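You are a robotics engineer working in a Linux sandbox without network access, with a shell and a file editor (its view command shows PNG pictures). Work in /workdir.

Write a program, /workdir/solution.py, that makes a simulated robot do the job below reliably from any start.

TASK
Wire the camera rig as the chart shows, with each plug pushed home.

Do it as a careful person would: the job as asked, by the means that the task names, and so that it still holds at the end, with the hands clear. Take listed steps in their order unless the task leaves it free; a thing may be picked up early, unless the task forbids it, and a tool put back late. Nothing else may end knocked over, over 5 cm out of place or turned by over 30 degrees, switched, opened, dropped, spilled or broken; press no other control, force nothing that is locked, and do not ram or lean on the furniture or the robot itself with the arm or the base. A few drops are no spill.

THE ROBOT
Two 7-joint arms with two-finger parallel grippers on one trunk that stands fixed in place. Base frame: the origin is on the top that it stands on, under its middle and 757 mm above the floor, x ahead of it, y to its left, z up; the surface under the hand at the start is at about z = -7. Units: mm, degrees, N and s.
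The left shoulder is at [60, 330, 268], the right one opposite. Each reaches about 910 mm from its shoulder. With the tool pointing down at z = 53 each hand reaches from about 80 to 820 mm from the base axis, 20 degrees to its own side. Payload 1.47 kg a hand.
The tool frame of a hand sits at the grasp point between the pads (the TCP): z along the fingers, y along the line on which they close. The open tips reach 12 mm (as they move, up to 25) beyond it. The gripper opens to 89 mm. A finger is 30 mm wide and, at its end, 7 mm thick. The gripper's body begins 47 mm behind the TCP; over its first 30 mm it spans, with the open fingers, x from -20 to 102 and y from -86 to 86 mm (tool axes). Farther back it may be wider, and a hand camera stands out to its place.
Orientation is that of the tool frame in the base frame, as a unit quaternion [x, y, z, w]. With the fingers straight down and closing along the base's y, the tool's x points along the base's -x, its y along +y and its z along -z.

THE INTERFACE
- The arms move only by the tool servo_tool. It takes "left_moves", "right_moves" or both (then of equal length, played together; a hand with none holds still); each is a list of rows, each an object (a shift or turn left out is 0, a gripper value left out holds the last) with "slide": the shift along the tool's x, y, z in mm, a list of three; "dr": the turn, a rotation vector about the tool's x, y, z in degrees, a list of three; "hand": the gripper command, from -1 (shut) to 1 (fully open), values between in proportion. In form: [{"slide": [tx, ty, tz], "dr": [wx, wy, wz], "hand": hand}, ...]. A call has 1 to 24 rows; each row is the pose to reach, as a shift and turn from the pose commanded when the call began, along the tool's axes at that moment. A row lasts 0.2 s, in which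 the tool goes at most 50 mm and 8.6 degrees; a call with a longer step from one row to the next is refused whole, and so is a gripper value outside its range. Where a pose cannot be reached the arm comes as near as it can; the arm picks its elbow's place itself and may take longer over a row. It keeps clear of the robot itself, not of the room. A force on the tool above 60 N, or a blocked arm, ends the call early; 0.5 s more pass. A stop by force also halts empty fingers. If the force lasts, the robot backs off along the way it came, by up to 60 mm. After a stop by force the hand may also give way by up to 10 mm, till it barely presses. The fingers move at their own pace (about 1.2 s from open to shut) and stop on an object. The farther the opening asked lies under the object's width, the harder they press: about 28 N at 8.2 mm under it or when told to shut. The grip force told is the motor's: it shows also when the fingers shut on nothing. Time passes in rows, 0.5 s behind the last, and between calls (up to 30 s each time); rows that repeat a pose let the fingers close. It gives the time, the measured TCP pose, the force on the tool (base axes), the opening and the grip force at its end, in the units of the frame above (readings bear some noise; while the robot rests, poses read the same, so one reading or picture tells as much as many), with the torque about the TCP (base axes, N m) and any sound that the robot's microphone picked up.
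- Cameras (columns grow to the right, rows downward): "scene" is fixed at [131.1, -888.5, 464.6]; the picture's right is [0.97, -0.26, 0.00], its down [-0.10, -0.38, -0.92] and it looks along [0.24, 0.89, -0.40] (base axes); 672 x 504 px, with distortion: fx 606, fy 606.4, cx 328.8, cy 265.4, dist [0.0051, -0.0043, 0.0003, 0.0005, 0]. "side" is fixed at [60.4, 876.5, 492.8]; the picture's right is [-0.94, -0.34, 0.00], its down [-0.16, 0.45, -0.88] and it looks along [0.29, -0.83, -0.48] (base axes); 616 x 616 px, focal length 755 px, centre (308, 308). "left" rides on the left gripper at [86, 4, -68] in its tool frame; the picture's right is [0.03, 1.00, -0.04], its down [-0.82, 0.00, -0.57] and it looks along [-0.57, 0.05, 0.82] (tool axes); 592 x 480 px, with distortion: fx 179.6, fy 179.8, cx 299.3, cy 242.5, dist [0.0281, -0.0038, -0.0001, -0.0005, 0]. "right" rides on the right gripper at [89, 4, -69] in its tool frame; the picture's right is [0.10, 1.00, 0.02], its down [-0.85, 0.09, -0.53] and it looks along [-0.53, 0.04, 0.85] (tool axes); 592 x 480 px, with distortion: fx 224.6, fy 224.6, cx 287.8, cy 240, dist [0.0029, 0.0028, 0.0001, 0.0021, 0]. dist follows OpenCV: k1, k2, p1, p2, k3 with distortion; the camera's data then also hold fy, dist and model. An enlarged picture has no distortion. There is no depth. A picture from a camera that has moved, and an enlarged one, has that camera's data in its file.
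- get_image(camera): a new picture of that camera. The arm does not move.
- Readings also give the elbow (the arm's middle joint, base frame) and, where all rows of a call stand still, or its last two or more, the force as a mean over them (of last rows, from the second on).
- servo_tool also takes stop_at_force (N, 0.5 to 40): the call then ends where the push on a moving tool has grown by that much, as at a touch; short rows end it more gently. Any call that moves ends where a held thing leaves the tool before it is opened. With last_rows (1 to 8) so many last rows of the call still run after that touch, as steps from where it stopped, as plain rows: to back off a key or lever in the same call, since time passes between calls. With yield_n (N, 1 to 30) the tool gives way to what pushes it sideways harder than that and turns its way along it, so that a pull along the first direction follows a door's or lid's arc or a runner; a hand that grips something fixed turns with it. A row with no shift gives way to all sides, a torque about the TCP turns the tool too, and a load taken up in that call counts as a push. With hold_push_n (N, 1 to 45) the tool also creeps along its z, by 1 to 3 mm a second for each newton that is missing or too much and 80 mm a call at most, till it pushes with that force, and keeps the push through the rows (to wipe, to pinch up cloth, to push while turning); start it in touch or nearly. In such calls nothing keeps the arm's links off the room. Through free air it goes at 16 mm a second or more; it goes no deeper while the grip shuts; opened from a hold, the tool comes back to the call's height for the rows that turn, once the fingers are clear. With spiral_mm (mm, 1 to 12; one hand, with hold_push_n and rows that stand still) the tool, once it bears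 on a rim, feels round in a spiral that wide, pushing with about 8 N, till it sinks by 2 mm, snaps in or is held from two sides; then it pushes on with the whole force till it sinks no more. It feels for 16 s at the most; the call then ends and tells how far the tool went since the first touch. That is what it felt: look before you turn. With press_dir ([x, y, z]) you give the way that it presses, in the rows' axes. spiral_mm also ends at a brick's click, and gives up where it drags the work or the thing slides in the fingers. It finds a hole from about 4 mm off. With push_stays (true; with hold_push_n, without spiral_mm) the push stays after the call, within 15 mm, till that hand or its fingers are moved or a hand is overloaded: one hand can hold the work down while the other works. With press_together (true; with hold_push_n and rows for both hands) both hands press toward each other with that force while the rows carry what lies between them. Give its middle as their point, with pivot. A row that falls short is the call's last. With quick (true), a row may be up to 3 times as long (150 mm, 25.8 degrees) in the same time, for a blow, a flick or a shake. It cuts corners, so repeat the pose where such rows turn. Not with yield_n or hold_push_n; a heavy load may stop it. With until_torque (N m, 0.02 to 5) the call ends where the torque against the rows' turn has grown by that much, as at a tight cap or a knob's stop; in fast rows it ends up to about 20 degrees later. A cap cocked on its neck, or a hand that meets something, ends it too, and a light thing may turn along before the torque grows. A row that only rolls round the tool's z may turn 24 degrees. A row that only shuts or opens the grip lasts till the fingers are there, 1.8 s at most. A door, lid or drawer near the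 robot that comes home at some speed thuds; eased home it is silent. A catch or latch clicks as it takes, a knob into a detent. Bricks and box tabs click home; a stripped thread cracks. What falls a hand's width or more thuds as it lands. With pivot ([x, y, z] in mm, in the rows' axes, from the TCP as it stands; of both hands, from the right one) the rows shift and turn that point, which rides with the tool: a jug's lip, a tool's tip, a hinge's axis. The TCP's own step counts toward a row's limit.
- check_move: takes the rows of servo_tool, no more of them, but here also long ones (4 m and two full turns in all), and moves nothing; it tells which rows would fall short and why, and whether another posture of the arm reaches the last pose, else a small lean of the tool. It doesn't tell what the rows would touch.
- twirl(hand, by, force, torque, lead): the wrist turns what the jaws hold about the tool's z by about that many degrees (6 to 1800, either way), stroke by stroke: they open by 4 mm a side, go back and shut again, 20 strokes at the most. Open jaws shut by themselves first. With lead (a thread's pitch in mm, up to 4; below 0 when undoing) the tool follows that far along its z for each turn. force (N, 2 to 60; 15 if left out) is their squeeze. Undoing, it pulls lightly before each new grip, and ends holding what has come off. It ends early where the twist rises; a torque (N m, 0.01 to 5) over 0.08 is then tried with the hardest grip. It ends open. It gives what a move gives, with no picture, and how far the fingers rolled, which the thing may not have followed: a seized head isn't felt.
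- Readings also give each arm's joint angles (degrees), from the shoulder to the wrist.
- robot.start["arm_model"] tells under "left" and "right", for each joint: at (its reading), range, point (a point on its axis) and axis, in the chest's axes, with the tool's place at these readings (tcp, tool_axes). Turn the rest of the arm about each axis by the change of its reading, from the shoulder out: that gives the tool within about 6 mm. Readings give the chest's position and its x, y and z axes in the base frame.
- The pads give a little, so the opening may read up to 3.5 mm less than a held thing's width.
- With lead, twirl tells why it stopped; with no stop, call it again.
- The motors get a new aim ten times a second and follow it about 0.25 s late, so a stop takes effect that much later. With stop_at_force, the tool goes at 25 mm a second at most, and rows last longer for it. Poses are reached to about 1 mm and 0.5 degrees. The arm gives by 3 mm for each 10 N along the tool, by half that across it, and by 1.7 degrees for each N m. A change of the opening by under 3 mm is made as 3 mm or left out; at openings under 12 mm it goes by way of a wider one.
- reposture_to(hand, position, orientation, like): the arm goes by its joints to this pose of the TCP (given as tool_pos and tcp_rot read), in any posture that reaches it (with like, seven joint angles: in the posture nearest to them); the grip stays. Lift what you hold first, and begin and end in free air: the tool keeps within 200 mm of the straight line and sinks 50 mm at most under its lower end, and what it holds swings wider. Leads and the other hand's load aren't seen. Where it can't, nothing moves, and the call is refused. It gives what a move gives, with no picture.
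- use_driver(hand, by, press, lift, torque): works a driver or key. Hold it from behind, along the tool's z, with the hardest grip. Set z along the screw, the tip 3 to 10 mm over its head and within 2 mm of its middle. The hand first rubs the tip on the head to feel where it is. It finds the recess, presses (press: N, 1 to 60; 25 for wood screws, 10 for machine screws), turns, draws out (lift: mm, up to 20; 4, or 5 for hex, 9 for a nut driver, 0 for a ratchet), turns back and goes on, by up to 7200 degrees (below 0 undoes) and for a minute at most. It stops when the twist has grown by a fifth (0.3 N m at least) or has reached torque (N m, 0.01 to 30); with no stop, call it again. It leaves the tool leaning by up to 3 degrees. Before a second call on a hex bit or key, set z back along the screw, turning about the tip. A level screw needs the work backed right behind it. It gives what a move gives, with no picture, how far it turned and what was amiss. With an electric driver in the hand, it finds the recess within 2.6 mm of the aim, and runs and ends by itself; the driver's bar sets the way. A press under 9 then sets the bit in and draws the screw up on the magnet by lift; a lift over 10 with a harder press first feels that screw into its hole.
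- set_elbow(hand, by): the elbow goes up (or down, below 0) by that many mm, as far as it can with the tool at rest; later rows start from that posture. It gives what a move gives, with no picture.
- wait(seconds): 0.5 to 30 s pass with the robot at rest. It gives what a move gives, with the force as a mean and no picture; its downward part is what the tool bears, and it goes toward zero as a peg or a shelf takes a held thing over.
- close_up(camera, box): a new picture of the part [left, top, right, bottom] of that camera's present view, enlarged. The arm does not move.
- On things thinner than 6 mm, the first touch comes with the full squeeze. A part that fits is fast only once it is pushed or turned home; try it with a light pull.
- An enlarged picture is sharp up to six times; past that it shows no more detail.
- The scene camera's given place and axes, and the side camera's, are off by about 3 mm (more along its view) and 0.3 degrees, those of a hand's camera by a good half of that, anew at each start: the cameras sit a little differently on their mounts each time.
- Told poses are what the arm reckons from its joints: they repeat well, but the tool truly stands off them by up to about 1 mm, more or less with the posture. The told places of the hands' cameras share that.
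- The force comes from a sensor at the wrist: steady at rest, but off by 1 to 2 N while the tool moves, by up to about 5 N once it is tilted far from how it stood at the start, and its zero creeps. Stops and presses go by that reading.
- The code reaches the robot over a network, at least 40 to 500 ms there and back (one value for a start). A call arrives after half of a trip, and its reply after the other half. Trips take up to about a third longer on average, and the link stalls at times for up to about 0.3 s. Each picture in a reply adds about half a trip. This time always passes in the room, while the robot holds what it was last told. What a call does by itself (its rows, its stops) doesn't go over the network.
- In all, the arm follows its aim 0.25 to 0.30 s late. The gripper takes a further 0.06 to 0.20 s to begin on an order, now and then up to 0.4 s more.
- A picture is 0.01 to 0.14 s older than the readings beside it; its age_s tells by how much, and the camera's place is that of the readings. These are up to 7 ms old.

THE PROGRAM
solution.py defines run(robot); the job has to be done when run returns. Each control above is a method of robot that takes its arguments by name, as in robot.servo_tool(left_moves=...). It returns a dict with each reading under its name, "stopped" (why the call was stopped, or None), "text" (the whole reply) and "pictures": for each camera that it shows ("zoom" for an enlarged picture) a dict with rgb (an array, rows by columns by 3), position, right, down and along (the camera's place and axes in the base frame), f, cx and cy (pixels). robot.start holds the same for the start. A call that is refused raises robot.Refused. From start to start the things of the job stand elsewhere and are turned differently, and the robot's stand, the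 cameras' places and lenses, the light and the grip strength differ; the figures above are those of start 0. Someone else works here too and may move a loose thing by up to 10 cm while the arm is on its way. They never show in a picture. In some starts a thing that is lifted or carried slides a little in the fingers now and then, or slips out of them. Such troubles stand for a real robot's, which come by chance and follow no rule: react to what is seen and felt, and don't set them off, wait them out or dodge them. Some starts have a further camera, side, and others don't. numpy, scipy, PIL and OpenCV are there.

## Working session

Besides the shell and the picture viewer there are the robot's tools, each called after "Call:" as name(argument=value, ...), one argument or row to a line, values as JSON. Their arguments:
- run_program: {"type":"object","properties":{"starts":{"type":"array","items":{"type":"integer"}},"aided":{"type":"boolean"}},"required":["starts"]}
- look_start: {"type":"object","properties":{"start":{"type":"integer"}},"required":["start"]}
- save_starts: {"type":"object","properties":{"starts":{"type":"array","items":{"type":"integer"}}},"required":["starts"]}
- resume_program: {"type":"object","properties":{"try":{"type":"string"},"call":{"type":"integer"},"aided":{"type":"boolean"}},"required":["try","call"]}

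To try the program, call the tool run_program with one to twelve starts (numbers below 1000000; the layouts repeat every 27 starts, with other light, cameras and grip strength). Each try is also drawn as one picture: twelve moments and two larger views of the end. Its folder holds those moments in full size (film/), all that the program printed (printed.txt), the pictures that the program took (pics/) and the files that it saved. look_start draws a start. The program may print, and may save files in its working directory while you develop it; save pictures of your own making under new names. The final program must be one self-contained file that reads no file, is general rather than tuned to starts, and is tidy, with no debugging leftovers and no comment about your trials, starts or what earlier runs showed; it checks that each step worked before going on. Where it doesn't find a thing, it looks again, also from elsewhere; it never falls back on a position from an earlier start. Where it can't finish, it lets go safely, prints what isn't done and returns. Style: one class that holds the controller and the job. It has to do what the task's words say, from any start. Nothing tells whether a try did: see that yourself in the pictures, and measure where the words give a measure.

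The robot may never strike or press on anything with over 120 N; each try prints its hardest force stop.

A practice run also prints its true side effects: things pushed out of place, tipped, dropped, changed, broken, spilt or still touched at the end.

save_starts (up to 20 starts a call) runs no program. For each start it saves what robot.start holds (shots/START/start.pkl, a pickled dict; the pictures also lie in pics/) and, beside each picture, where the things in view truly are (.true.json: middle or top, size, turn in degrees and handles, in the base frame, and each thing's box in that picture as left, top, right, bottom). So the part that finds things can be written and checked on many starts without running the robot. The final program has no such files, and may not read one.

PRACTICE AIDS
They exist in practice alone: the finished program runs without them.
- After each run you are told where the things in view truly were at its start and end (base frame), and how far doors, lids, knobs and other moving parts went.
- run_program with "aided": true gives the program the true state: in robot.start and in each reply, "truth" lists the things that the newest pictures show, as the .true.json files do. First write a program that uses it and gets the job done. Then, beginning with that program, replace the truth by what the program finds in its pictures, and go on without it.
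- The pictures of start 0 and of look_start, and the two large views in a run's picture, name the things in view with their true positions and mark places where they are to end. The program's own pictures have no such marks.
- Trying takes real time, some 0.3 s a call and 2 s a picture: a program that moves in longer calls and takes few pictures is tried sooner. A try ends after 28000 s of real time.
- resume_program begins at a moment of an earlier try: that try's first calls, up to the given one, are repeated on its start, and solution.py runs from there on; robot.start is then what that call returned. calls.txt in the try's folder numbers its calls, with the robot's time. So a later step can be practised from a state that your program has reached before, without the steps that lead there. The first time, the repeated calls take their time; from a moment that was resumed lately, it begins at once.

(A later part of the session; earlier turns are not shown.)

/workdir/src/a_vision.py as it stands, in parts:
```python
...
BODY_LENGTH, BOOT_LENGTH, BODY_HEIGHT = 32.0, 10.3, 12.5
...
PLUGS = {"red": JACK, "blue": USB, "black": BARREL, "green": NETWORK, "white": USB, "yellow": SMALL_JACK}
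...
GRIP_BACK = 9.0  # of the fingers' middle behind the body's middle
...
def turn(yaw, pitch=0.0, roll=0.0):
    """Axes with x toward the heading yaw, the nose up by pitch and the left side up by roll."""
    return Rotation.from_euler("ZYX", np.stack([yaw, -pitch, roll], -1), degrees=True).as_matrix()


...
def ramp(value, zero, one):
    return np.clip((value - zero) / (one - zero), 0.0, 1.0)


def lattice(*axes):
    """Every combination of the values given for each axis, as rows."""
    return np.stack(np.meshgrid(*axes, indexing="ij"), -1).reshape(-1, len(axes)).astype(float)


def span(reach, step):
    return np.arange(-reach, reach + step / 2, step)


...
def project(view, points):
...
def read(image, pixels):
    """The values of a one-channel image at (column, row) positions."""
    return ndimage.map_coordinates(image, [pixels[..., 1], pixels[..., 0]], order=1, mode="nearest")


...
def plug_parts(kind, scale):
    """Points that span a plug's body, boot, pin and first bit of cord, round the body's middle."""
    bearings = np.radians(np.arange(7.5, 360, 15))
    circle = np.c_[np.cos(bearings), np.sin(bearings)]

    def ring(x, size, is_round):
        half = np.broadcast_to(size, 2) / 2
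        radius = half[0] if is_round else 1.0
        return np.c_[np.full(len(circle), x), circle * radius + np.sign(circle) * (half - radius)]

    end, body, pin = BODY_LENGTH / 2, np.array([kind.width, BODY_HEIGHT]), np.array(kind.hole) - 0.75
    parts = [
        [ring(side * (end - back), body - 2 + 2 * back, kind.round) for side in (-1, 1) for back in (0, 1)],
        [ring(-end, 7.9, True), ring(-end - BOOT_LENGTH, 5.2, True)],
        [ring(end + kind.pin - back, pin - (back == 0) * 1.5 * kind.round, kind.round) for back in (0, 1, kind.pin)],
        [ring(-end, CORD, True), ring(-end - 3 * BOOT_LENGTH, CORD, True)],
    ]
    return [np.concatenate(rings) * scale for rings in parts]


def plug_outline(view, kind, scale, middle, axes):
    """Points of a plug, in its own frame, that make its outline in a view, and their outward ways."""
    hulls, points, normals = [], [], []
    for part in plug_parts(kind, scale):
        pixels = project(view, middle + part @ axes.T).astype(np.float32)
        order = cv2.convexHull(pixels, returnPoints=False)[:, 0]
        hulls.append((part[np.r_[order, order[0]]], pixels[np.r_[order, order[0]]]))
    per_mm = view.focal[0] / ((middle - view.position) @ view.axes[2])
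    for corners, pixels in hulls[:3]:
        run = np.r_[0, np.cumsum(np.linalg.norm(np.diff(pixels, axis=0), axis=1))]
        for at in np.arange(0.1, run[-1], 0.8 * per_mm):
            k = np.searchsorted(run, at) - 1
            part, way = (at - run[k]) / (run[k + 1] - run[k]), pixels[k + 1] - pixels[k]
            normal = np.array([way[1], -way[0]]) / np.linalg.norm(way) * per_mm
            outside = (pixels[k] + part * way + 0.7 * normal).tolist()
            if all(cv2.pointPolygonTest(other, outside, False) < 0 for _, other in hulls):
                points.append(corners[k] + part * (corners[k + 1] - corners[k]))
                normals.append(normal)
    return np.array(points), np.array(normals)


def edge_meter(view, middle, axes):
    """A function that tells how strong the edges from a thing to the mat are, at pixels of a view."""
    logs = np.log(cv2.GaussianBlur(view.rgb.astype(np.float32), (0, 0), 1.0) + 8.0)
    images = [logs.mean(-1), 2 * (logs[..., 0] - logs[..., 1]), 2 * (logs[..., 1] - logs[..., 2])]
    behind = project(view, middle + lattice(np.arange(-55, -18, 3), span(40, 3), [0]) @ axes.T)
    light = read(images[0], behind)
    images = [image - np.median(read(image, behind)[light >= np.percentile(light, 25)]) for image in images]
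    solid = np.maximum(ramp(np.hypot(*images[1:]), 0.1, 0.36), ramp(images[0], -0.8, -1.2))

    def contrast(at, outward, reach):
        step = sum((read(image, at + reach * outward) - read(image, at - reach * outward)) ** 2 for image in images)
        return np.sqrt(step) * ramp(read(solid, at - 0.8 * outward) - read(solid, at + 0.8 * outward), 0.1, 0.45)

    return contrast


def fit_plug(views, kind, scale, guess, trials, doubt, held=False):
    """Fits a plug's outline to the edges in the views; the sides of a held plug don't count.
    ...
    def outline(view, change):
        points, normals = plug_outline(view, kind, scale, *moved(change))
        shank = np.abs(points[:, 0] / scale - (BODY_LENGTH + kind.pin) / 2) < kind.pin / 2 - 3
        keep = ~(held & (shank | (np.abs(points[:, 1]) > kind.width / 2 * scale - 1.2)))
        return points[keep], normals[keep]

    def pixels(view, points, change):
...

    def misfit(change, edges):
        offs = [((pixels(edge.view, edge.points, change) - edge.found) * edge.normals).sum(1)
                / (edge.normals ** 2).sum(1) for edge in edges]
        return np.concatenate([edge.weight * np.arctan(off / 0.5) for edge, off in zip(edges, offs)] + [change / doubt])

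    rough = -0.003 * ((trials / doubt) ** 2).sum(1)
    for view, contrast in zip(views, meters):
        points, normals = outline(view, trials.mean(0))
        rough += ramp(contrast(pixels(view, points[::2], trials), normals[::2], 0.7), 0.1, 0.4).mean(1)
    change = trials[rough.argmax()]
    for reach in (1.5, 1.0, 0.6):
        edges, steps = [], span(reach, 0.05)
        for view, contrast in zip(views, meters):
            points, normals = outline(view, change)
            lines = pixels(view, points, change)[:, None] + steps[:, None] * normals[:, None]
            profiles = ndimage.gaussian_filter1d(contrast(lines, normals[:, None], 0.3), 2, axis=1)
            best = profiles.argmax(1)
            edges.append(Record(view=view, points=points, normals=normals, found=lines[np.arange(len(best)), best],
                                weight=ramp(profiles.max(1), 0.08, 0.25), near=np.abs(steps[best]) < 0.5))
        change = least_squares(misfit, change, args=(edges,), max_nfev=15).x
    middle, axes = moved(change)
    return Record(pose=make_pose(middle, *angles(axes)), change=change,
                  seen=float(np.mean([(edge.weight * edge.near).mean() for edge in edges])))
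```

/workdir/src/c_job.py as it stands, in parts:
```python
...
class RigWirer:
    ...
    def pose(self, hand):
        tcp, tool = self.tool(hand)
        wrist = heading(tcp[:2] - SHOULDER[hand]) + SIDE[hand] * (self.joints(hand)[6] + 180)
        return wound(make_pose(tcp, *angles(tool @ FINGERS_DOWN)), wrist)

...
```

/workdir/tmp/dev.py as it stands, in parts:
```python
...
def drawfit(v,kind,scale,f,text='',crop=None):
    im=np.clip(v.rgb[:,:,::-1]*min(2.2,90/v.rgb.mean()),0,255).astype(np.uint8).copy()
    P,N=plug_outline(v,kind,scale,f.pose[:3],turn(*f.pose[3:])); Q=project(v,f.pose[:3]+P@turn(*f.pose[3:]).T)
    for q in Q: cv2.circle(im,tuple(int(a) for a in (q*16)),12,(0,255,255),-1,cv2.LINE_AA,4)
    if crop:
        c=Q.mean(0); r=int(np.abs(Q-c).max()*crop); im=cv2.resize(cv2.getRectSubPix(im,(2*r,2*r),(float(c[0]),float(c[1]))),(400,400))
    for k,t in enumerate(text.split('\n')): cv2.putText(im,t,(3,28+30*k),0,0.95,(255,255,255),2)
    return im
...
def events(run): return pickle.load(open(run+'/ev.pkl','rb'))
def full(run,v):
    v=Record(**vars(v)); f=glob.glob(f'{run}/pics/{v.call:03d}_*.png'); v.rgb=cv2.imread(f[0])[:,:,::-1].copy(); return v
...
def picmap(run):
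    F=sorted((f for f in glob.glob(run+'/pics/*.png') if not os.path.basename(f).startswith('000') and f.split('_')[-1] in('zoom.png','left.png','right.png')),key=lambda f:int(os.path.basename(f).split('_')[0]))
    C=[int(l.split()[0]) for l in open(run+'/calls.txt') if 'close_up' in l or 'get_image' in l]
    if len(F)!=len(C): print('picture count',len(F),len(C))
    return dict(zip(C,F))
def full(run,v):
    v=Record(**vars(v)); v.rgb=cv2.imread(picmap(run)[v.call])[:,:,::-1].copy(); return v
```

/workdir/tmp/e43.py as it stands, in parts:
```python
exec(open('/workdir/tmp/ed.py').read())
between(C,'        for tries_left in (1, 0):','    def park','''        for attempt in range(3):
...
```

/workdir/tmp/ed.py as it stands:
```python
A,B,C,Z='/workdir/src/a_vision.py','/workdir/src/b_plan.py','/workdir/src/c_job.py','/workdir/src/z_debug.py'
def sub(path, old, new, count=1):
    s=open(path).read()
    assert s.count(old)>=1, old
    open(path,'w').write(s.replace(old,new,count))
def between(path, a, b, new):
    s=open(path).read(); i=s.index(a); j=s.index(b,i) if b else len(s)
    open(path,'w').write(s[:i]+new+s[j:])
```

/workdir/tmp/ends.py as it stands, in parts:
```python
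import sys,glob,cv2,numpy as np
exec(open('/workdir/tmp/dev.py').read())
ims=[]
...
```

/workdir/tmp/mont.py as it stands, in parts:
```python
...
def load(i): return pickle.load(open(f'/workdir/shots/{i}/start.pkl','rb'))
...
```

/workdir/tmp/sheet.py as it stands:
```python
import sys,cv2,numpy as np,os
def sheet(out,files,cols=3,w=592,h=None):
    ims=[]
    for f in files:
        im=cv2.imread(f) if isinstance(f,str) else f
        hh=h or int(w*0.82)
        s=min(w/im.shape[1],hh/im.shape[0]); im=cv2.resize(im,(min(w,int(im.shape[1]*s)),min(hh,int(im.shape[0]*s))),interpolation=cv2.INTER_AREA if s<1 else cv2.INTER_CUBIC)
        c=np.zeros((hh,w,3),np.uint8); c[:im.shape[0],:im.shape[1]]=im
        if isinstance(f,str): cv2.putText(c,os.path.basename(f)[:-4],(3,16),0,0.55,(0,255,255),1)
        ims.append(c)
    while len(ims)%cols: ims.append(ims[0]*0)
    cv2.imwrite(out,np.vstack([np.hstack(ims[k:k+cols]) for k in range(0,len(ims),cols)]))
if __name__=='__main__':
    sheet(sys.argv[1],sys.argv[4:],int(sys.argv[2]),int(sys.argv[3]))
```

View /workdir/tmp/a.png

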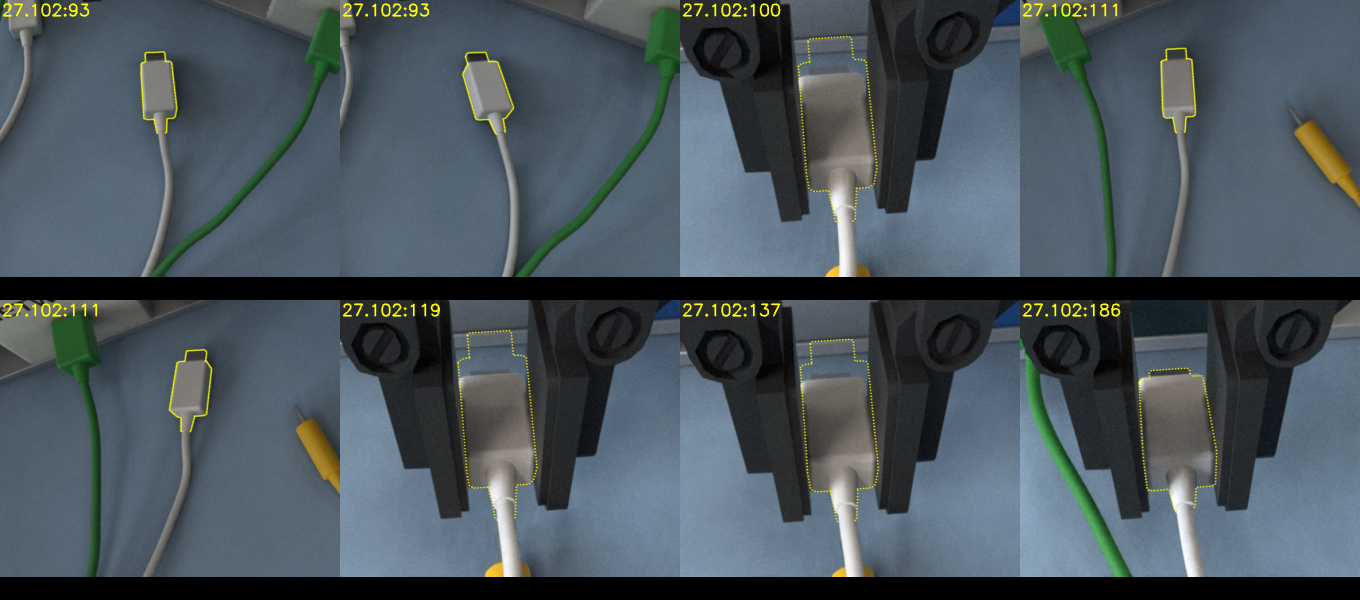

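```bash
cd /workdir && cat tmp/dev.py | sed -n 1,75p; sed -n 46,99p src/z_debug.py; nproc; tmp/lg.sh 27.86 400 440 | grep -E 'fit|snap|fetch' | cut -c1-170
```

```text
import sys,time,glob,os,pickle,json; sys.path.insert(0,'/workdir/tmp'); sys.path.insert(0,'/workdir/src')
import numpy as np, cv2
from sheet import sheet
np.set_printoptions(precision=2,suppress=True,linewidth=200)
for f in sorted(glob.glob('/workdir/src/[a-c]_*.py')): exec(compile(open(f).read(),f,'exec'))
BGR={'red':(0,0,255),'blue':(255,80,0),'black':(200,0,200),'green':(0,220,0),'white':(255,255,255),'yellow':(0,230,255)}
def old(e):
    v=e['view']; return Record(rgb=v['rgb'],position=v['pos'],axes=v['axes'],focal=np.diag(v['K'])[:2],centre=v['K'][:2,2],dist=v['dist'],tcp=e['pose'][0],tool=e['pose'][1])
def olddata(run): return pickle.load(open(run+'/data.pkl','rb'))
def up(im): return np.ascontiguousarray(im.transpose(1,0,2)[::-1,::-1])
def drawplan(plan,plugs=(),labels=False):
    im=np.clip(plan.rgb[:,:,::-1]*(110/plan.rgb.mean()),0,255).astype(np.uint8).copy()
    if labels:
        im=np.clip(sum(plan.shares[c][...,None]*np.array(BGR[c]) for c in BGR)+40*plan.seen[...,None],0,255).astype(np.uint8).copy()
    for p in plugs:
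        k=PLUGS[p.colour]; w=k.width/2
        o=np.array([[16+k.pin,0],[16,0],[16,w],[-16,w],[-16,-w],[16,-w],[16,0]])
        q=cells(plan,placed(flat(p.pose)[None],o))[0]
        cv2.polylines(im,[(q*16).astype(np.int32)],False,(255,255,0),1,cv2.LINE_AA,4)
    return im
def drawplan(plan,plugs=(),views=None):
    if views is None:
        im=np.clip(sum(plan.shares[c][...,None]*np.array(BGR[c]) for c in BGR)+30,0,255).astype(np.uint8).copy()
    else:
        im=np.zeros(plan.points.shape,np.uint8)
        for v in views:
            c,s=rectify(v,plan.points)
            if s.any(): im[s]=np.clip(c[s][:,::-1]*(110/c[s].mean()),0,255)
    for p in plugs:
        k=PLUGS[p.colour]; w=k.width/2
        o=np.array([[16+k.pin,0],[16,0],[16,w],[-16,w],[-16,-w],[16,-w],[16,0]])
        q=cells(plan,placed(flat(p.pose)[None],o))[0]
        cv2.polylines(im,[(q*16).astype(np.int32)],False,(255,255,0),1,cv2.LINE_AA,4)
    return im
def drawfit(v,kind,scale,f,text='',crop=None):
    im=np.clip(v.rgb[:,:,::-1]*min(2.2,90/v.rgb.mean()),0,255).astype(np.uint8).copy()
    P,N=plug_outline(v,kind,scale,f.pose[:3],turn(*f.pose[3:])); Q=project(v,f.pose[:3]+P@turn(*f.pose[3:]).T)
    for q in Q: cv2.circle(im,tuple(int(a) for a in (q*16)),12,(0,255,255),-1,cv2.LINE_AA,4)
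    if crop:
        c=Q.mean(0); r=int(np.abs(Q-c).max()*crop); im=cv2.resize(cv2.getRectSubPix(im,(2*r,2*r),(float(c[0]),float(c[1]))),(400,400))
    for k,t in enumerate(text.split('\n')): cv2.putText(im,t,(3,28+30*k),0,0.95,(255,255,255),2)
    return im
def rundir(k):
    a,b=k.split('.'); return f'/workdir/runs/{int(a):03d}_start{b}'
def events(run): return pickle.load(open(run+'/ev.pkl','rb'))
def full(run,v):
    v=Record(**vars(v)); f=glob.glob(f'{run}/pics/{v.call:03d}_*.png'); v.rgb=cv2.imread(f[0])[:,:,::-1].copy(); return v
def jobof(rig):
    j=RigWirer.__new__(RigWirer); j.__dict__.update(vars(rig)); j.phantoms=[]; j.misses=[]; j.goes=0; return j
def replan(run,e):
    V=[full(run,v) for v in e['views']]; return make_plan(V,*e['args'],jobof(e['rig']).is_mat),V
import functools
@functools.lru_cache(None)
def picmap(run):
    F=sorted((f for f in glob.glob(run+'/pics/*.png') if not os.path.basename(f).startswith('000') and f.split('_')[-1] in('zoom.png','left.png','right.png')),key=lambda f:int(os.path.basename(f).split('_')[0]))
    C=[int(l.split()[0]) for l in open(run+'/calls.txt') if 'close_up' in l or 'get_image' in l]
    if len(F)!=len(C): print('picture count',len(F),len(C))
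    return dict(zip(C,F))
def full(run,v):
    v=Record(**vars(v)); v.rgb=cv2.imread(picmap(run)[v.call])[:,:,::-1].copy(); return v
    _D['ev'].append(dict(tag='plan', call=_D['call'], views=[_lite(v) for v in views], args=a[:-1], rig=_rig(), truth=_D['truth'], where=_D['where'][-1])); return _make_plan(views, *a)
def _true(pose, kind, scale, guess):
    T = [t for t in _D['truth'] or [] if 'plug' in t['name']]; off = scale * (kind.pin - 10.3) / 2
    c = pose[:3] + turn(*pose[3:])[:, 0] * off
    T = [t for t in T if np.linalg.norm(t['centre'] - c) < 11]
    if T:
        t = min(T, key=lambda t: np.linalg.norm(t['centre'] - c)); dy = wrap(t.get('yaw', 0) + 90 - guess[3])
        return np.r_[(t['centre'] - guess[:3]) @ turn(*guess[3:]) - [off, 0, 0], dy, t.get('tilt', 90) - 90 - guess[4]]
def _record(views, kind, scale, guess, f, held=False):
    tr = _true(f.pose, kind, scale, guess)
    _log('  fit', _D['where'][-1], np.r_[(f.pose - guess)[:3] @ turn(*guess[3:]), wrap((f.pose - guess)[3:])], f'{f.seen:.2f}', 'true', tr)
    _D['ev'].append(dict(tag='fit', call=_D['call'], views=[_lite(v) for v in views], kind=kind, scale=scale, guess=guess, fit=Record(pose=f.pose.copy(), seen=f.seen), true=tr, where=_D['where'][-1], colour=_D.get('colour')))
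def fit_plug(views, kind, scale, guess, trials, doubt, held=False):
    f = _fit_plug(views, kind, scale, guess, trials, doubt, held)
    if _D['where'][-1] != 'close_look': _record(views, kind, scale, guess, f)
    return f
_fit_loose_plug = fit_loose_plug
def fit_loose_plug(views, kind, scale, guess):
    f = _fit_loose_plug(views, kind, scale, guess); _record(views, kind, scale, guess, f); return f
def landings(plan, plug, cord, grip, width, slide):
    w = _landings(plan, plug, cord, grip, width, slide)
    _log('  landing', round(float(covered(clutter(plan, plug, cord), plan, flat(grip), -17, 17, (-w[0][1] / 2 - 8, w[0][1] / 2 + 8)))), (w[0][0] - grip)[:3] @ turn(grip[3]), round(w[0][1] - width, 1))
    _D['ev'].append(dict(tag='landing', call=_D['call'], way=(0, *w[0]), grip=grip)); return w
_D['where'] = ['']
def _wrap(name, show_args, show_result):
    fn = getattr(RigWirer, name, None)
    if fn is None: return
    def method(self, *a, **k):
        if name == 'wire': _D['colour'] = a[0]
        if show_args: _log('>', name, _fmt(a))
        _D['where'].append(name); r = fn(self, *a, **k); _D['where'].pop()
        if show_result: _log('<', name, _fmt(r))
        if name == 'plug_in': _pk.dump(_D['ev'], open('ev.pkl', 'wb'))
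        return r
    setattr(RigWirer, name, method)
for _n in ('overview',): _wrap(_n, 0, 0)
for _n in ('wire', 'plug_in', 'lay_down', 'press_home'): _wrap(_n, 1, 0)
for _n in ('search', 'close_look', 'look_in_hand', 'gap', 'fetch', 'grip', 'carry', 'insert', 'choose_order', 'free_place', 'read_chart', 'push', 'hidden_plugs', 'check_plugs'): _wrap(_n, 0, 1)

_guarded = RigWirer.guarded
def _g(self, step, *a):
    if step == self.clear_hands: return _guarded(self, step, *a)
    def traced(*a):
        try: return step(*a)
        except Exception: _log('EXC', _tb.format_exc()); raise
    return _guarded(self, traced, *a)
RigWirer.guarded = _g

def run(robot):
    t = _time.time(); c = _time.process_time(); job = _D['job'] = RigWirer(_Spy(robot))
    try: job.run()
    except Exception: print(_tb.format_exc()[-700:]); _log(_tb.format_exc())
    _log('END', _fmt(_rig()), job.mounts, 'real', round(_time.time() - t), 'cpu', round(_time.process_time() - c))
    _pk.dump(_D['ev'], open('ev.pkl', 'wb'))
2
[403 879] < fetch {hand=left grip=[310.7 236.4 19.7 5.3 0. 0. ] part=cord direct=False roll=0.00 back_out=122.30 behind=106.30 drag=True cost=8.18 slide=0.00}
[414 908] fit close_look [-1.2 -0.3 0.2 -1.5 -0.9 -2.7] 0.82 true None
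[419 916] < fetch {hand=right grip=[ 207.2 208.2 20.7 -168.1 0. 0. ] part=body direct=True roll=0.00 back_out=0 behind=0 drag=False cost=0.84 slide=0.00 middle=[ 9.7 -0. 
[422 930] fit look_in_hand [-0.9 -0.2 1. -0.4 -3.5 0.5] 0.66 true None
[427 955] . r 1 [464.0 89.8 46.8] F [-10.8 0.8 -2.0] w 17.7 27.3 heard: snap
```

```bash
cd /workdir && cp -r src tmp/src_027 && cat > tmp/e1.py <<'E'
exec(open('/workdir/tmp/ed.py').read())
sub(A,'''    for corners, pixels in hulls[:3]:
''','''    body, boot, pin, cord = hulls
    for (corners, pixels), covers in ((body, [boot, cord]), (boot, [body, cord]), (pin, [body])):
''')
sub(A,"for _, other in hulls):","for _, other in covers):")
E
python tmp/e1.py; cat > tmp/t43.py <<'E'
exec(open('/workdir/tmp/dev.py').read())
from multiprocessing import Pool
def job(run):
    out=[]
    try: E=events(run)
    except: return out
    for e in E:
        if e['tag']=='fit' and e['where']=='look_in_hand' and e['views'][0].call in picmap(run):
            v=full(run,e['views'][0]); kind=e['kind']
            trials = lattice(span(14, 1), [0], span(4, 2), [0], span(33, 3), [0])
            trials[:, 2] += GRIP_BACK * np.sin(np.radians(trials[:, 4]))
            f=fit_plug([v], kind, e['scale'], e['guess'], trials, np.array([4, 0.5, 1.6, 1, 8, 2]), held=True)
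            tip=lambda p:(p[:3]+turn(*p[3:])[:,0]*(16+kind.pin)-e['guess'][:3])@turn(*e['guess'][3:])-[16+kind.pin,0,0]
            out.append(dict(run=run,call=e['call'],colour=e['colour'],old=e['fit'],new=f,a=tip(e['fit'].pose),b=tip(f.pose),e=e))
    return out
if __name__=='__main__':
    runs=sorted(sum((glob.glob('/workdir/runs/'+g) for g in ('017*','019*','024*','025*','027*')),[]))
    R=sum(Pool(2).map(job,runs),[]); pickle.dump(R,open('/workdir/tmp/held.pkl','wb'))
    for c in PLUGS:
        S=[r for r in R if r['colour']==c]; a=np.array([r['a'] for r in S]); b=np.array([r['b'] for r in S])
        print(c,len(S),'old',np.median(a,0),np.percentile(abs(a-np.median(a,0)),80,axis=0),'new',np.median(b,0),np.percentile(abs(b-np.median(b,0)),80,axis=0),(np.abs(a-b).max(1)>1.5).sum(), np.percentile([r['new'].seen for r in S],[2,50]))
E
time python tmp/t43.py | grep -v 'picture count'
```

```text
red 120 old [-0.87 -0.03 -0.02] [0.72 0.38 1.08] new [-1.06 -0.03  0.13] [0.73 0.37 1.17] 1 [0.67 0.84]
blue 119 old [-0.89  0.02 -0.24] [0.66 0.32 1.14] new [-1.27  0.04  0.11] [1.02 0.32 1.  ] 15 [0.61 0.77]
black 134 old [-0.97 -0.03  0.38] [0.83 0.31 0.99] new [-1.12 -0.02  0.65] [0.89 0.29 1.07] 3 [0.42 0.84]
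green 123 old [-1.01 -0.06 -0.59] [0.7  0.42 0.69] new [-1.1  -0.06 -0.57] [0.72 0.43 0.68] 1 [0.56 0.74]
white 149 old [-0.81  0.03 -0.23] [1.39 0.33 1.98] new [-1.13  0.03 -0.04] [2.9  0.32 1.53] 44 [0.44 0.68]
yellow 118 old [-0.42  0.04  0.52] [0.78 0.32 0.69] new [-0.5   0.03  0.59] [0.79 0.33 0.69] 0 [0.67 0.91]
real	0m36.558s
user	1m2.746s
sys	0m3.043s
```

```bash
cd /workdir && cat > tmp/t44.py <<'E'
exec(open('/workdir/tmp/dev.py').read())
R=pickle.load(open('/workdir/tmp/held.pkl','rb'))
S=[r for r in R if np.abs(r['a']-r['b']).max()>1.5]
seen=set(); T=[]
for r in S:
    k=(r['run'],r['colour'])
    if k not in seen: seen.add(k); T.append(r)
print(len(T)); ims=[]
for r in T[int(sys.argv[1])::int(sys.argv[2])][:21]:
    e=r['e']; v=full(r['run'],e['views'][0]); im=np.clip(v.rgb[:,:,::-1]*min(2.2,90/v.rgb.mean()),0,255).astype(np.uint8).copy()
    for f,col in ((r['old'],(255,0,255)),(r['new'],(0,255,255))):
        P,N=plug_outline(v,e['kind'],e['scale'],f.pose[:3],turn(*f.pose[3:])); P=P[P[:,1]>1] if col[0] else P[P[:,1]<-1]; Q=project(v,f.pose[:3]+P@turn(*f.pose[3:]).T)
        for q in Q: cv2.circle(im,tuple(int(a) for a in (q*16)),14,col,-1,cv2.LINE_AA,4)
    c=project(v,e['guess'][:3]); s=v.focal[0]/((e['guess'][:3]-v.position)@v.axes[2])
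    im=cv2.resize(cv2.getRectSubPix(im,(int(32*s),int(50*s)),(float(c[0]),float(c[1]))),(192,300))[::-1,::-1].copy()
    cv2.putText(im,f"{r['run'][15:17]}.{r['run'][23:]}:{r['call']}",(2,12),0,0.45,(0,255,255),1)
    for k,(t,f) in enumerate(((r['a'],r['old']),(r['b'],r['new']))): cv2.putText(im,f"{t[0]:.1f} {t[2]:.1f} p{f.pose[4]-e['guess'][4]:.0f}",(2,278+16*k),0,0.5,(255,255,255),1)
    ims.append(im)
sheet('/workdir/tmp/a.png',ims,7,192,300)
E
python tmp/t44.py 0 1 | grep -v 'picture count'
```

```text
42
```

View /workdir/tmp/a.png

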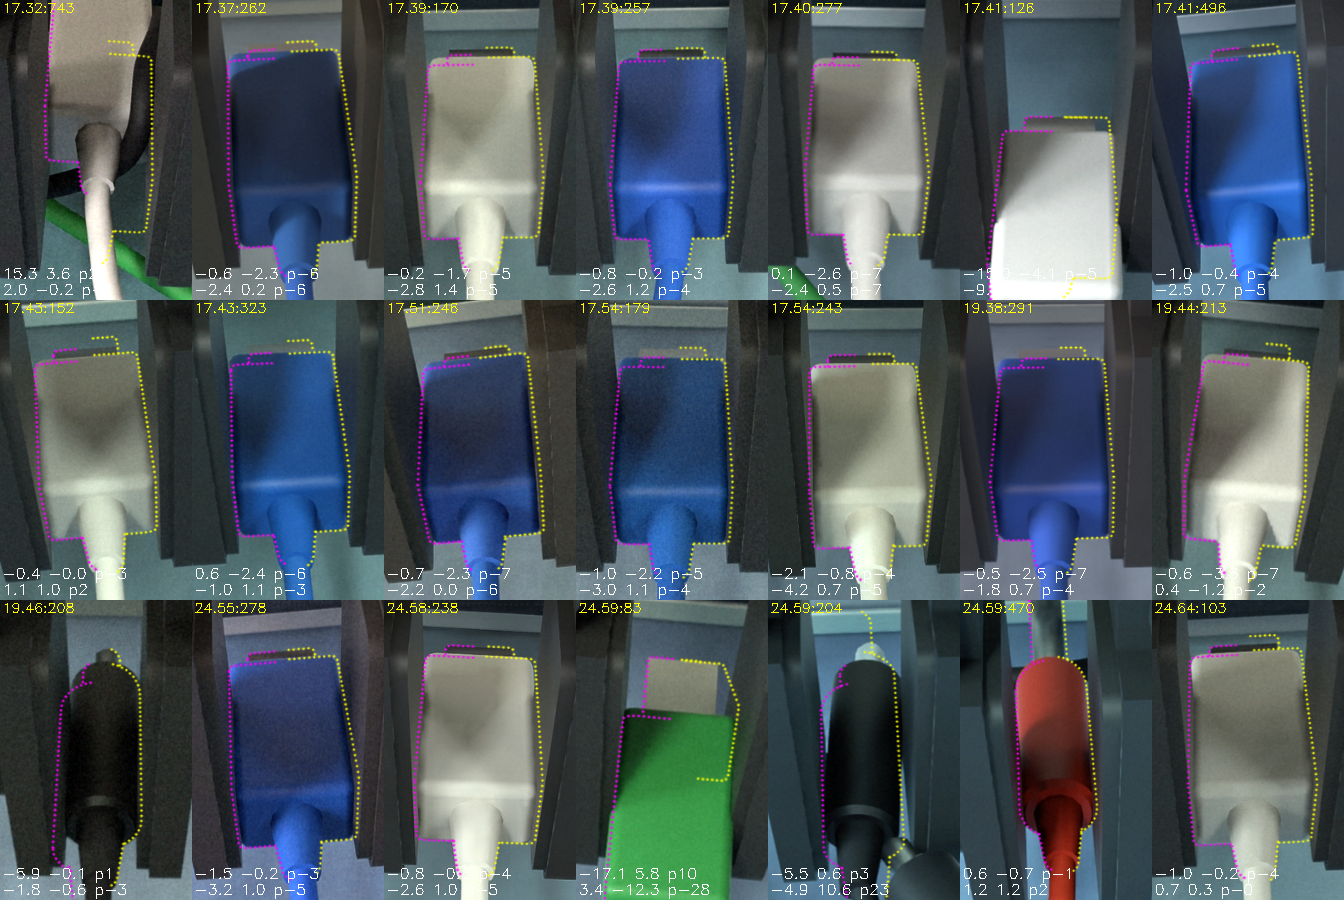

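```bash
cd /workdir && cat > tmp/e1.py <<'E'
exec(open('/workdir/tmp/ed.py').read())
between(A,'''    def contrast(at, outward, reach):''','''    return contrast''','''    def contrast(at, outward, reach, to_mat):
        step = sum((read(image, at + reach * outward) - read(image, at - reach * outward)) ** 2 for image in images)
        inside, outside = read(solid, at - 0.8 * outward), read(solid, at + 0.8 * outward)
        return np.sqrt(step) * ramp(inside - outside * to_mat, 0.1, 0.45)

''')
sub(A,"how strong the edges from a thing to the mat are, at pixels of a view.","how strong a thing's edges are at pixels of a view, to the mat or to anything.")
sub(A,'''        return points[keep], normals[keep]
''','''        return points[keep], normals[keep], np.abs(points[keep, 0] / scale - BODY_LENGTH / 2) > 1.1
''')
sub(A,'''        points, normals = outline(view, trials.mean(0))
        rough += ramp(contrast(pixels(view, points[::2], trials), normals[::2], 0.7), 0.1, 0.4).mean(1)
''','''        points, normals, to_mat = (part[::2] for part in outline(view, trials.mean(0)))
        rough += ramp(contrast(pixels(view, points, trials), normals, 0.7, to_mat), 0.1, 0.4).mean(1)
''')
sub(A,"            points, normals = outline(view, change)","            points, normals, to_mat = outline(view, change)")
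sub(A,"contrast(lines, normals[:, None], 0.3)","contrast(lines, normals[:, None], 0.3, to_mat[:, None])")
E
python tmp/e1.py; python tmp/t43.py | grep -v 'picture count'; python tmp/t44.py 0 1 | grep -v 'picture count'
```

```text
red 120 old [-0.87 -0.03 -0.02] [0.72 0.38 1.08] new [-1.36 -0.02  0.32] [0.74 0.37 1.17] 3 [0.76 0.92]
blue 119 old [-0.89  0.02 -0.24] [0.66 0.32 1.14] new [-2.21  0.03  0.86] [0.66 0.3  0.98] 43 [0.9  0.94]
black 134 old [-0.97 -0.03  0.38] [0.83 0.31 0.99] new [-1.13 -0.01  0.86] [0.9  0.27 1.07] 4 [0.48 0.86]
green 123 old [-1.01 -0.06 -0.59] [0.7  0.42 0.69] new [-2.01 -0.05  0.19] [0.77 0.42 0.88] 9 [0.76 0.95]
white 149 old [-0.81  0.03 -0.23] [1.39 0.33 1.98] new [-2.61  0.02  0.98] [3.91 0.34 1.49] 107 [0.57 0.92]
yellow 118 old [-0.42  0.04  0.52] [0.78 0.32 0.69] new [-0.49  0.04  0.68] [0.8  0.33 0.72] 0 [0.71 0.94]
100
```

View /workdir/tmp/a.png

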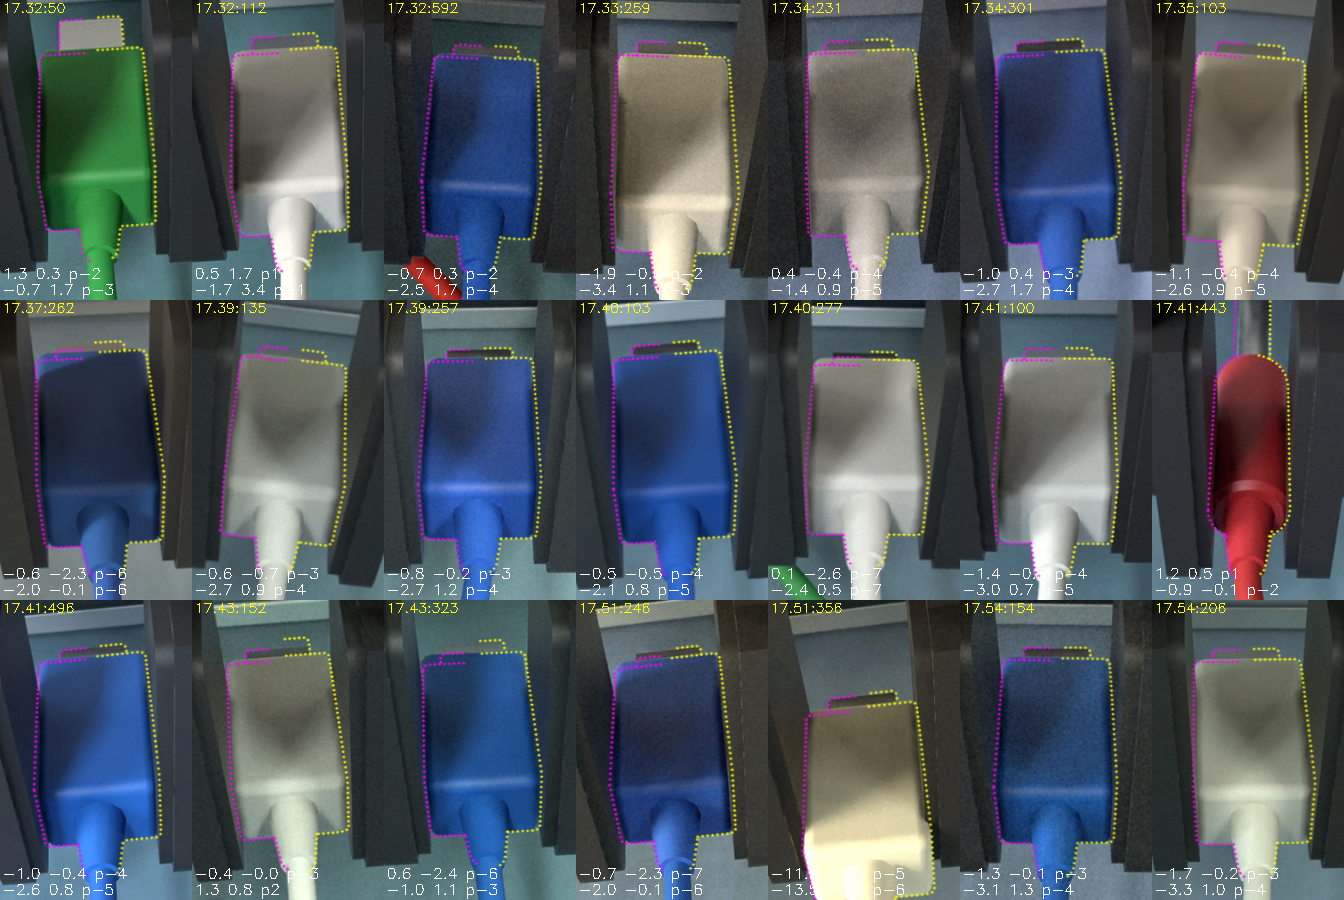

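```bash
cd /workdir && cat > tmp/t45.py <<'E'
exec(open('/workdir/tmp/dev.py').read())
if len(sys.argv)>1: exec(open(sys.argv[1]).read())
from multiprocessing import Pool
def job(run):
    out=[]
    try: E=events(run)
    except: return out
    for e in E:
        if e['tag']=='fit' and e['where']=='look_in_hand' and e.get('true') is not None and 'views' in e and e['views'][0].call in picmap(run):
            v=full(run,e['views'][0]); kind=e['kind']; kind=[k for k in PLUGS.values() if abs(k.pin-kind.pin)<0.3][0]
            trials = lattice(span(14, 1), [0], span(4, 2), [0], span(33, 3), [0])
            trials[:, 2] += GRIP_BACK * np.sin(np.radians(trials[:, 4]))
            f=fit_plug([v], kind, e['scale'], e['guess'], trials, np.array([4, 0.5, ZD, 1, 8, 2]), held=True)
            t=e['true']; L=16+kind.pin
            out.append((kind.pin,np.r_[t[0],t[2]+L*np.sin(np.radians(t[4])),t[4]],np.r_[f.change[0],f.change[2]+L*np.sin(np.radians(f.change[4])),f.change[4]]))
    return out
ZD=float(os.environ.get('ZD',1.6))
if __name__=='__main__':
    runs=sorted(glob.glob('/workdir/runs/00*')+glob.glob('/workdir/runs/01[0-6]*'))
    R=sum(Pool(2).map(job,runs),[])
    for p in sorted({r[0] for r in R}):
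        T=np.array([r[1] for r in R if r[0]==p]); F=np.array([r[2] for r in R if r[0]==p]); D=F-T
        print(p,len(T),'true',np.median(T,0),np.percentile(abs(T-np.median(T,0)),80,axis=0),'err',np.median(D,0),np.percentile(abs(D-np.median(D,0)),80,axis=0),'max',abs(D).max(0))
E
python tmp/t45.py | grep -v 'picture count'; echo old; python tmp/t45.py tmp/src_027/a_vision.py | grep -v 'picture count'
```

```text
9.0 126 true [-0.8  -0.02  0.06] [1.33 1.27 2.16] err [-1.59  0.76 -4.59] [1.21 0.91 0.75] max [ 8.41  6.71 27.64]
9.5 61 true [-1.03  0.02 -0.01] [1.3  0.95 0.66] err [-0.3   0.8  -1.84] [1.35 0.71 1.51] max [3.24 2.11 5.37]
13.0 58 true [-0.91  0.04 -0.11] [0.9  0.98 0.71] err [-1.08 -0.06 -4.19] [1.05 0.53 0.6 ] max [12.9  12.84  7.5 ]
29.2 61 true [-1.11  0.05 -0.11] [1.48 1.5  0.89] err [-0.28  0.21 -2.17] [1.1  0.81 0.79] max [ 1.94 24.67 19.93]
old
9.0 126 true [-0.8  -0.02  0.06] [1.33 1.27 2.16] err [-0.1  -0.37 -3.73] [1.11 1.01 0.85] max [ 6.8   6.7  27.59]
9.5 61 true [-1.03  0.02 -0.01] [1.3  0.95 0.66] err [-0.23  0.31 -1.93] [1.31 0.71 1.21] max [3.38 1.79 5.72]
13.0 58 true [-0.91  0.04 -0.11] [0.9  0.98 0.71] err [-0.04 -0.73 -3.53] [1.   0.59 0.67] max [5.77 1.84 8.66]
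29.2 61 true [-1.11  0.05 -0.11] [1.48 1.5  0.89] err [ 0.25 -0.11 -1.76] [1.1  0.89 0.75] max [2.3  3.24 2.77]
```

```bash
cd /workdir && for c in 1.5 2.0 2.5; do sed -e "s/body - 2 + 2 \* back, kind.round) for side in (-1, 1) for back in (0, 1)/body - 2*$c + 2 * back, kind.round) for side in (-1, 1) for back in (0, $c)/" src/a_vision.py > tmp/av.py; echo c $c; python tmp/t45.py tmp/av.py | grep -v 'picture count' | sed -E 's/true.*err/err/'; done
```

```text
c 1.5
9.0 126 err [ 0.03  0.12 -2.68] [1.56 1.63 4.47] max [ 4.51  5.3  24.38]
9.5 61 err [ 0.12  1.02 -1.08] [1.7  0.99 2.68] max [3.35 3.07 7.14]
13.0 58 err [-0.35 -0.48 -2.83] [1.13 0.59 0.67] max [3.53 3.22 5.73]
29.2 61 err [-0.4   0.54 -1.85] [1.71 1.21 1.14] max [ 3.04 19.6  14.45]
c 2.0
9.0 126 err [ 0.71 -0.05 -1.33] [1.36 3.12 9.98] max [ 5.39 13.   34.71]
9.5 61 err [ 0.4   0.31 -0.63] [1.38 1.48 3.38] max [3.07 4.78 8.31]
13.0 58 err [ 0.44 -1.02 -1.66] [1.04 0.75 0.67] max [3.05 3.66 4.85]
29.2 61 err [ 0.49  0.45 -0.98] [2.03 3.4  5.69] max [ 3.31 18.42 14.75]
c 2.5
9.0 126 err [ 0.69  0.1  -0.54] [1.44 3.86 9.16] max [ 5.34 16.29 44.34]
9.5 61 err [0.81 0.01 0.07] [1.43 2.47 4.17] max [3.17 4.77 9.45]
13.0 58 err [ 0.39 -1.   -0.95] [1.   0.69 0.65] max [2.64 4.68 5.13]
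29.2 61 err [ 1.14 -0.53  0.1 ] [1.48 4.71 4.63] max [ 3.16 25.27 21.47]
```

```bash
cd /workdir && for c in 1.5 2.0 2.5; do sed -e "s/body - 2 + 2 \* back, kind.round) for side in (-1, 1) for back in (0, 1)/body - 2*$c + 2 * back, kind.round) for side in (-1, 1) for back in (0, $c)/; s/BODY_LENGTH \/ 2) > 1.1/BODY_LENGTH \/ 2) > $c+.1/" src/a_vision.py > tmp/av.py; for z in 1.6 0.8; do echo c $c z $z; ZD=$z python tmp/t45.py tmp/av.py | grep -v 'picture count' | sed -E 's/true.*err/err/'; done; done
```

```text
c 1.5 z 1.6
9.0 126 err [-1.96  1.36 -4.26] [1.94 1.11 3.98] max [ 7.01  5.67 24.38]
9.5 61 err [0.49 1.44 1.69] [1.72 0.81 2.07] max [3.37 3.03 7.02]
13.0 58 err [-2.51  1.01 -4.58] [1.5  0.68 0.79] max [11.17 18.27 19.13]
29.2 61 err [-1.22  0.97 -2.52] [1.5  0.92 0.93] max [ 3.21 26.32 22.52]
c 1.5 z 0.8
9.0 126 err [ 0.43  0.1  -2.24] [1.47 1.33 4.22] max [ 6.36  5.33 24.12]
9.5 61 err [1.12 1.31 2.54] [1.55 0.94 2.31] max [3.55 3.31 6.96]
13.0 58 err [-0.17 -0.44 -2.83] [1.61 1.01 1.04] max [12.56 17.11 19.34]
29.2 61 err [ 0.79  0.01 -1.1 ] [1.43 1.59 2.51] max [ 2.96 25.83 23.17]
c 2.0 z 1.6
9.0 126 err [ 0.2   1.24 -1.42] [2.16 2.3  6.06] max [ 7.93 10.85 21.63]
9.5 61 err [0.61 1.92 2.67] [1.16 2.11 3.49] max [3.17 3.5  8.18]
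13.0 58 err [-1.9   1.08 -3.86] [2.78 1.67 2.7 ] max [14.56 11.81  6.99]
29.2 61 err [-0.71  0.98 -2.86] [2.39 2.72 7.62] max [ 3.91 25.42 21.49]
c 2.0 z 0.8
9.0 126 err [ 0.87  0.69 -0.91] [1.67 2.3  6.13] max [ 6.68 11.87 29.11]
9.5 61 err [1.01 1.66 2.89] [1.36 2.06 3.72] max [3.59 5.46 9.5 ]
13.0 58 err [ 0.38 -0.76 -1.66] [1.23 2.14 4.17] max [14.9  12.83  9.94]
29.2 61 err [ 1.02 -0.26 -0.56] [1.82 4.39 5.29] max [ 3.55 25.48 22.26]
c 2.5 z 1.6
9.0 126 err [0.77 2.79 5.86] [1.41 3.9  7.16] max [ 8.51 11.75 29.09]
9.5 61 err [0.94 1.67 2.6 ] [1.56 2.35 4.68] max [ 3.92  5.   11.04]
13.0 58 err [1.07 2.83 5.98] [1.53 3.98 7.34] max [14.45 11.7  16.72]
29.2 61 err [ 0.94 -0.19 -0.16] [1.6  4.93 6.  ] max [ 3.24 22.09 19.25]
c 2.5 z 0.8
9.0 126 err [0.71 2.62 5.79] [1.41 3.64 7.2 ] max [18.69 11.59 29.45]
9.5 61 err [0.69 0.39 0.41] [1.62 3.31 7.47] max [ 3.92  5.58 12.16]
13.0 58 err [1.02 2.95 5.86] [1.49 3.7  7.3 ] max [16.45  9.25 14.25]
29.2 61 err [ 0.73 -0.34 -0.08] [1.55 4.64 5.43] max [ 3.72 19.74 16.12]
```

```bash
cd /workdir && diff tmp/src_027/a_vision.py src/a_vision.py | head -50; for z in 1.0 0.7 0.5; do echo z $z; ZD=$z python tmp/t45.py | grep -v 'picture count' | sed -E 's/true.*err/err/'; done
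```

```text
473c473,474
<     for corners, pixels in hulls[:3]:
---
>     body, boot, pin, cord = hulls
>     for (corners, pixels), covers in ((body, [boot, cord]), (boot, [body, cord]), (pin, [body])):
480c481
<             if all(cv2.pointPolygonTest(other, outside, False) < 0 for _, other in hulls):
---
>             if all(cv2.pointPolygonTest(other, outside, False) < 0 for _, other in covers):
487c488
<     """A function that tells how strong the edges from a thing to the mat are, at pixels of a view."""
---
>     """A function that tells how strong a thing's edges are at pixels of a view, to the mat or to anything."""
495c496
<     def contrast(at, outward, reach):
---
>     def contrast(at, outward, reach, to_mat):
497c498,499
<         return np.sqrt(step) * ramp(read(solid, at - 0.8 * outward) - read(solid, at + 0.8 * outward), 0.1, 0.45)
---
>         inside, outside = read(solid, at - 0.8 * outward), read(solid, at + 0.8 * outward)
>         return np.sqrt(step) * ramp(inside - outside * to_mat, 0.1, 0.45)
518c520
<         return points[keep], normals[keep]
---
>         return points[keep], normals[keep], np.abs(points[keep, 0] / scale - BODY_LENGTH / 2) > 1.1
531,532c533,534
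<         points, normals = outline(view, trials.mean(0))
<         rough += ramp(contrast(pixels(view, points[::2], trials), normals[::2], 0.7), 0.1, 0.4).mean(1)
---
>         points, normals, to_mat = (part[::2] for part in outline(view, trials.mean(0)))
>         rough += ramp(contrast(pixels(view, points, trials), normals, 0.7, to_mat), 0.1, 0.4).mean(1)
537c539
<             points, normals = outline(view, change)
---
>             points, normals, to_mat = outline(view, change)
539c541
<             profiles = ndimage.gaussian_filter1d(contrast(lines, normals[:, None], 0.3), 2, axis=1)
---
>             profiles = ndimage.gaussian_filter1d(contrast(lines, normals[:, None], 0.3, to_mat[:, None]), 2, axis=1)
z 1.0
9.0 126 err [-0.24  0.09 -3.66] [1.23 0.88 0.88] max [ 7.9   6.66 27.39]
9.5 61 err [ 0.6   0.49 -0.69] [1.52 0.74 1.85] max [3.45 2.61 5.83]
13.0 58 err [-0.2  -0.54 -3.53] [1.04 0.57 0.64] max [14.39 11.18  6.11]
29.2 61 err [ 0.62 -0.18 -1.68] [1.19 0.83 0.89] max [ 2.82 25.64 21.92]
z 0.7
9.0 126 err [ 0.44 -0.33 -3.11] [1.29 0.97 0.93] max [ 7.72  6.66 27.28]
9.5 61 err [ 1.03  0.44 -0.22] [1.42 0.73 2.  ] max [3.58 2.8  6.04]
13.0 58 err [ 0.41 -0.87 -3.06] [1.03 0.58 0.71] max [14.89 10.75  6.07]
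29.2 61 err [ 1.17 -0.4  -1.29] [1.28 0.87 0.95] max [ 3.44 20.36 18.72]
z 0.5
9.0 126 err [ 0.84 -0.56 -2.78] [1.24 1.1  1.5 ] max [ 7.54  6.59 27.07]
9.5 61 err [1.17 0.44 0.01] [1.35 0.76 1.95] max [3.62 2.81 6.38]
13.0 58 err [ 0.77 -1.07 -2.79] [1.03 0.63 0.73] max [15.97 12.47  9.96]
29.2 61 err [ 1.49 -0.54 -1.03] [1.34 0.89 1.07] max [ 3.54 26.64 24.11]
```

```bash
cd /workdir && sed -i 's/np.array(\[4, 0.5, 1.6, 1, 8, 2\])/np.array([4, 0.5, 1.0, 1, 8, 2])/' src/c_job.py tmp/t43.py && python - <<'E'
s=open('/workdir/tmp/t45.py').read()
s=s.replace("f.change[4]]))","f.change[4]],run,e,f,kind))").replace("'ZD',1.6","'ZD',1.0")
s+='''
    ims=[]
    for r in sorted(R,key=lambda r:-np.abs(r[2]-r[1])[:2].max())[:8]:
        _,T,F,run,e,f,kind=r; im=drawfit(full(run,e['views'][0]),kind,e['scale'],f)[::-1,::-1].copy()
        for k,t in enumerate((run[14:]+':'+str(e['call']),str(T.round()),str(F.round()))): cv2.putText(im,t,(3,28+30*k),0,0.9,(255,255,255),2)
        ims.append(im)
    sheet('/workdir/tmp/a.png',ims,4,330,290)
    print('z err over 2:',sum(abs(r[2][1]-r[1][1])>2 for r in R),'over 3:',sum(abs(r[2][1]-r[1][1])>3 for r in R))
'''
open('/workdir/tmp/t45.py','w').write(s)
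E
ZD=1.6 python tmp/t45.py tmp/src_027/a_vision.py | tail -1; python tmp/t45.py | tail -1
```

```text
z err over 2: 10 over 3: 4
z err over 2: 12 over 3: 7
```

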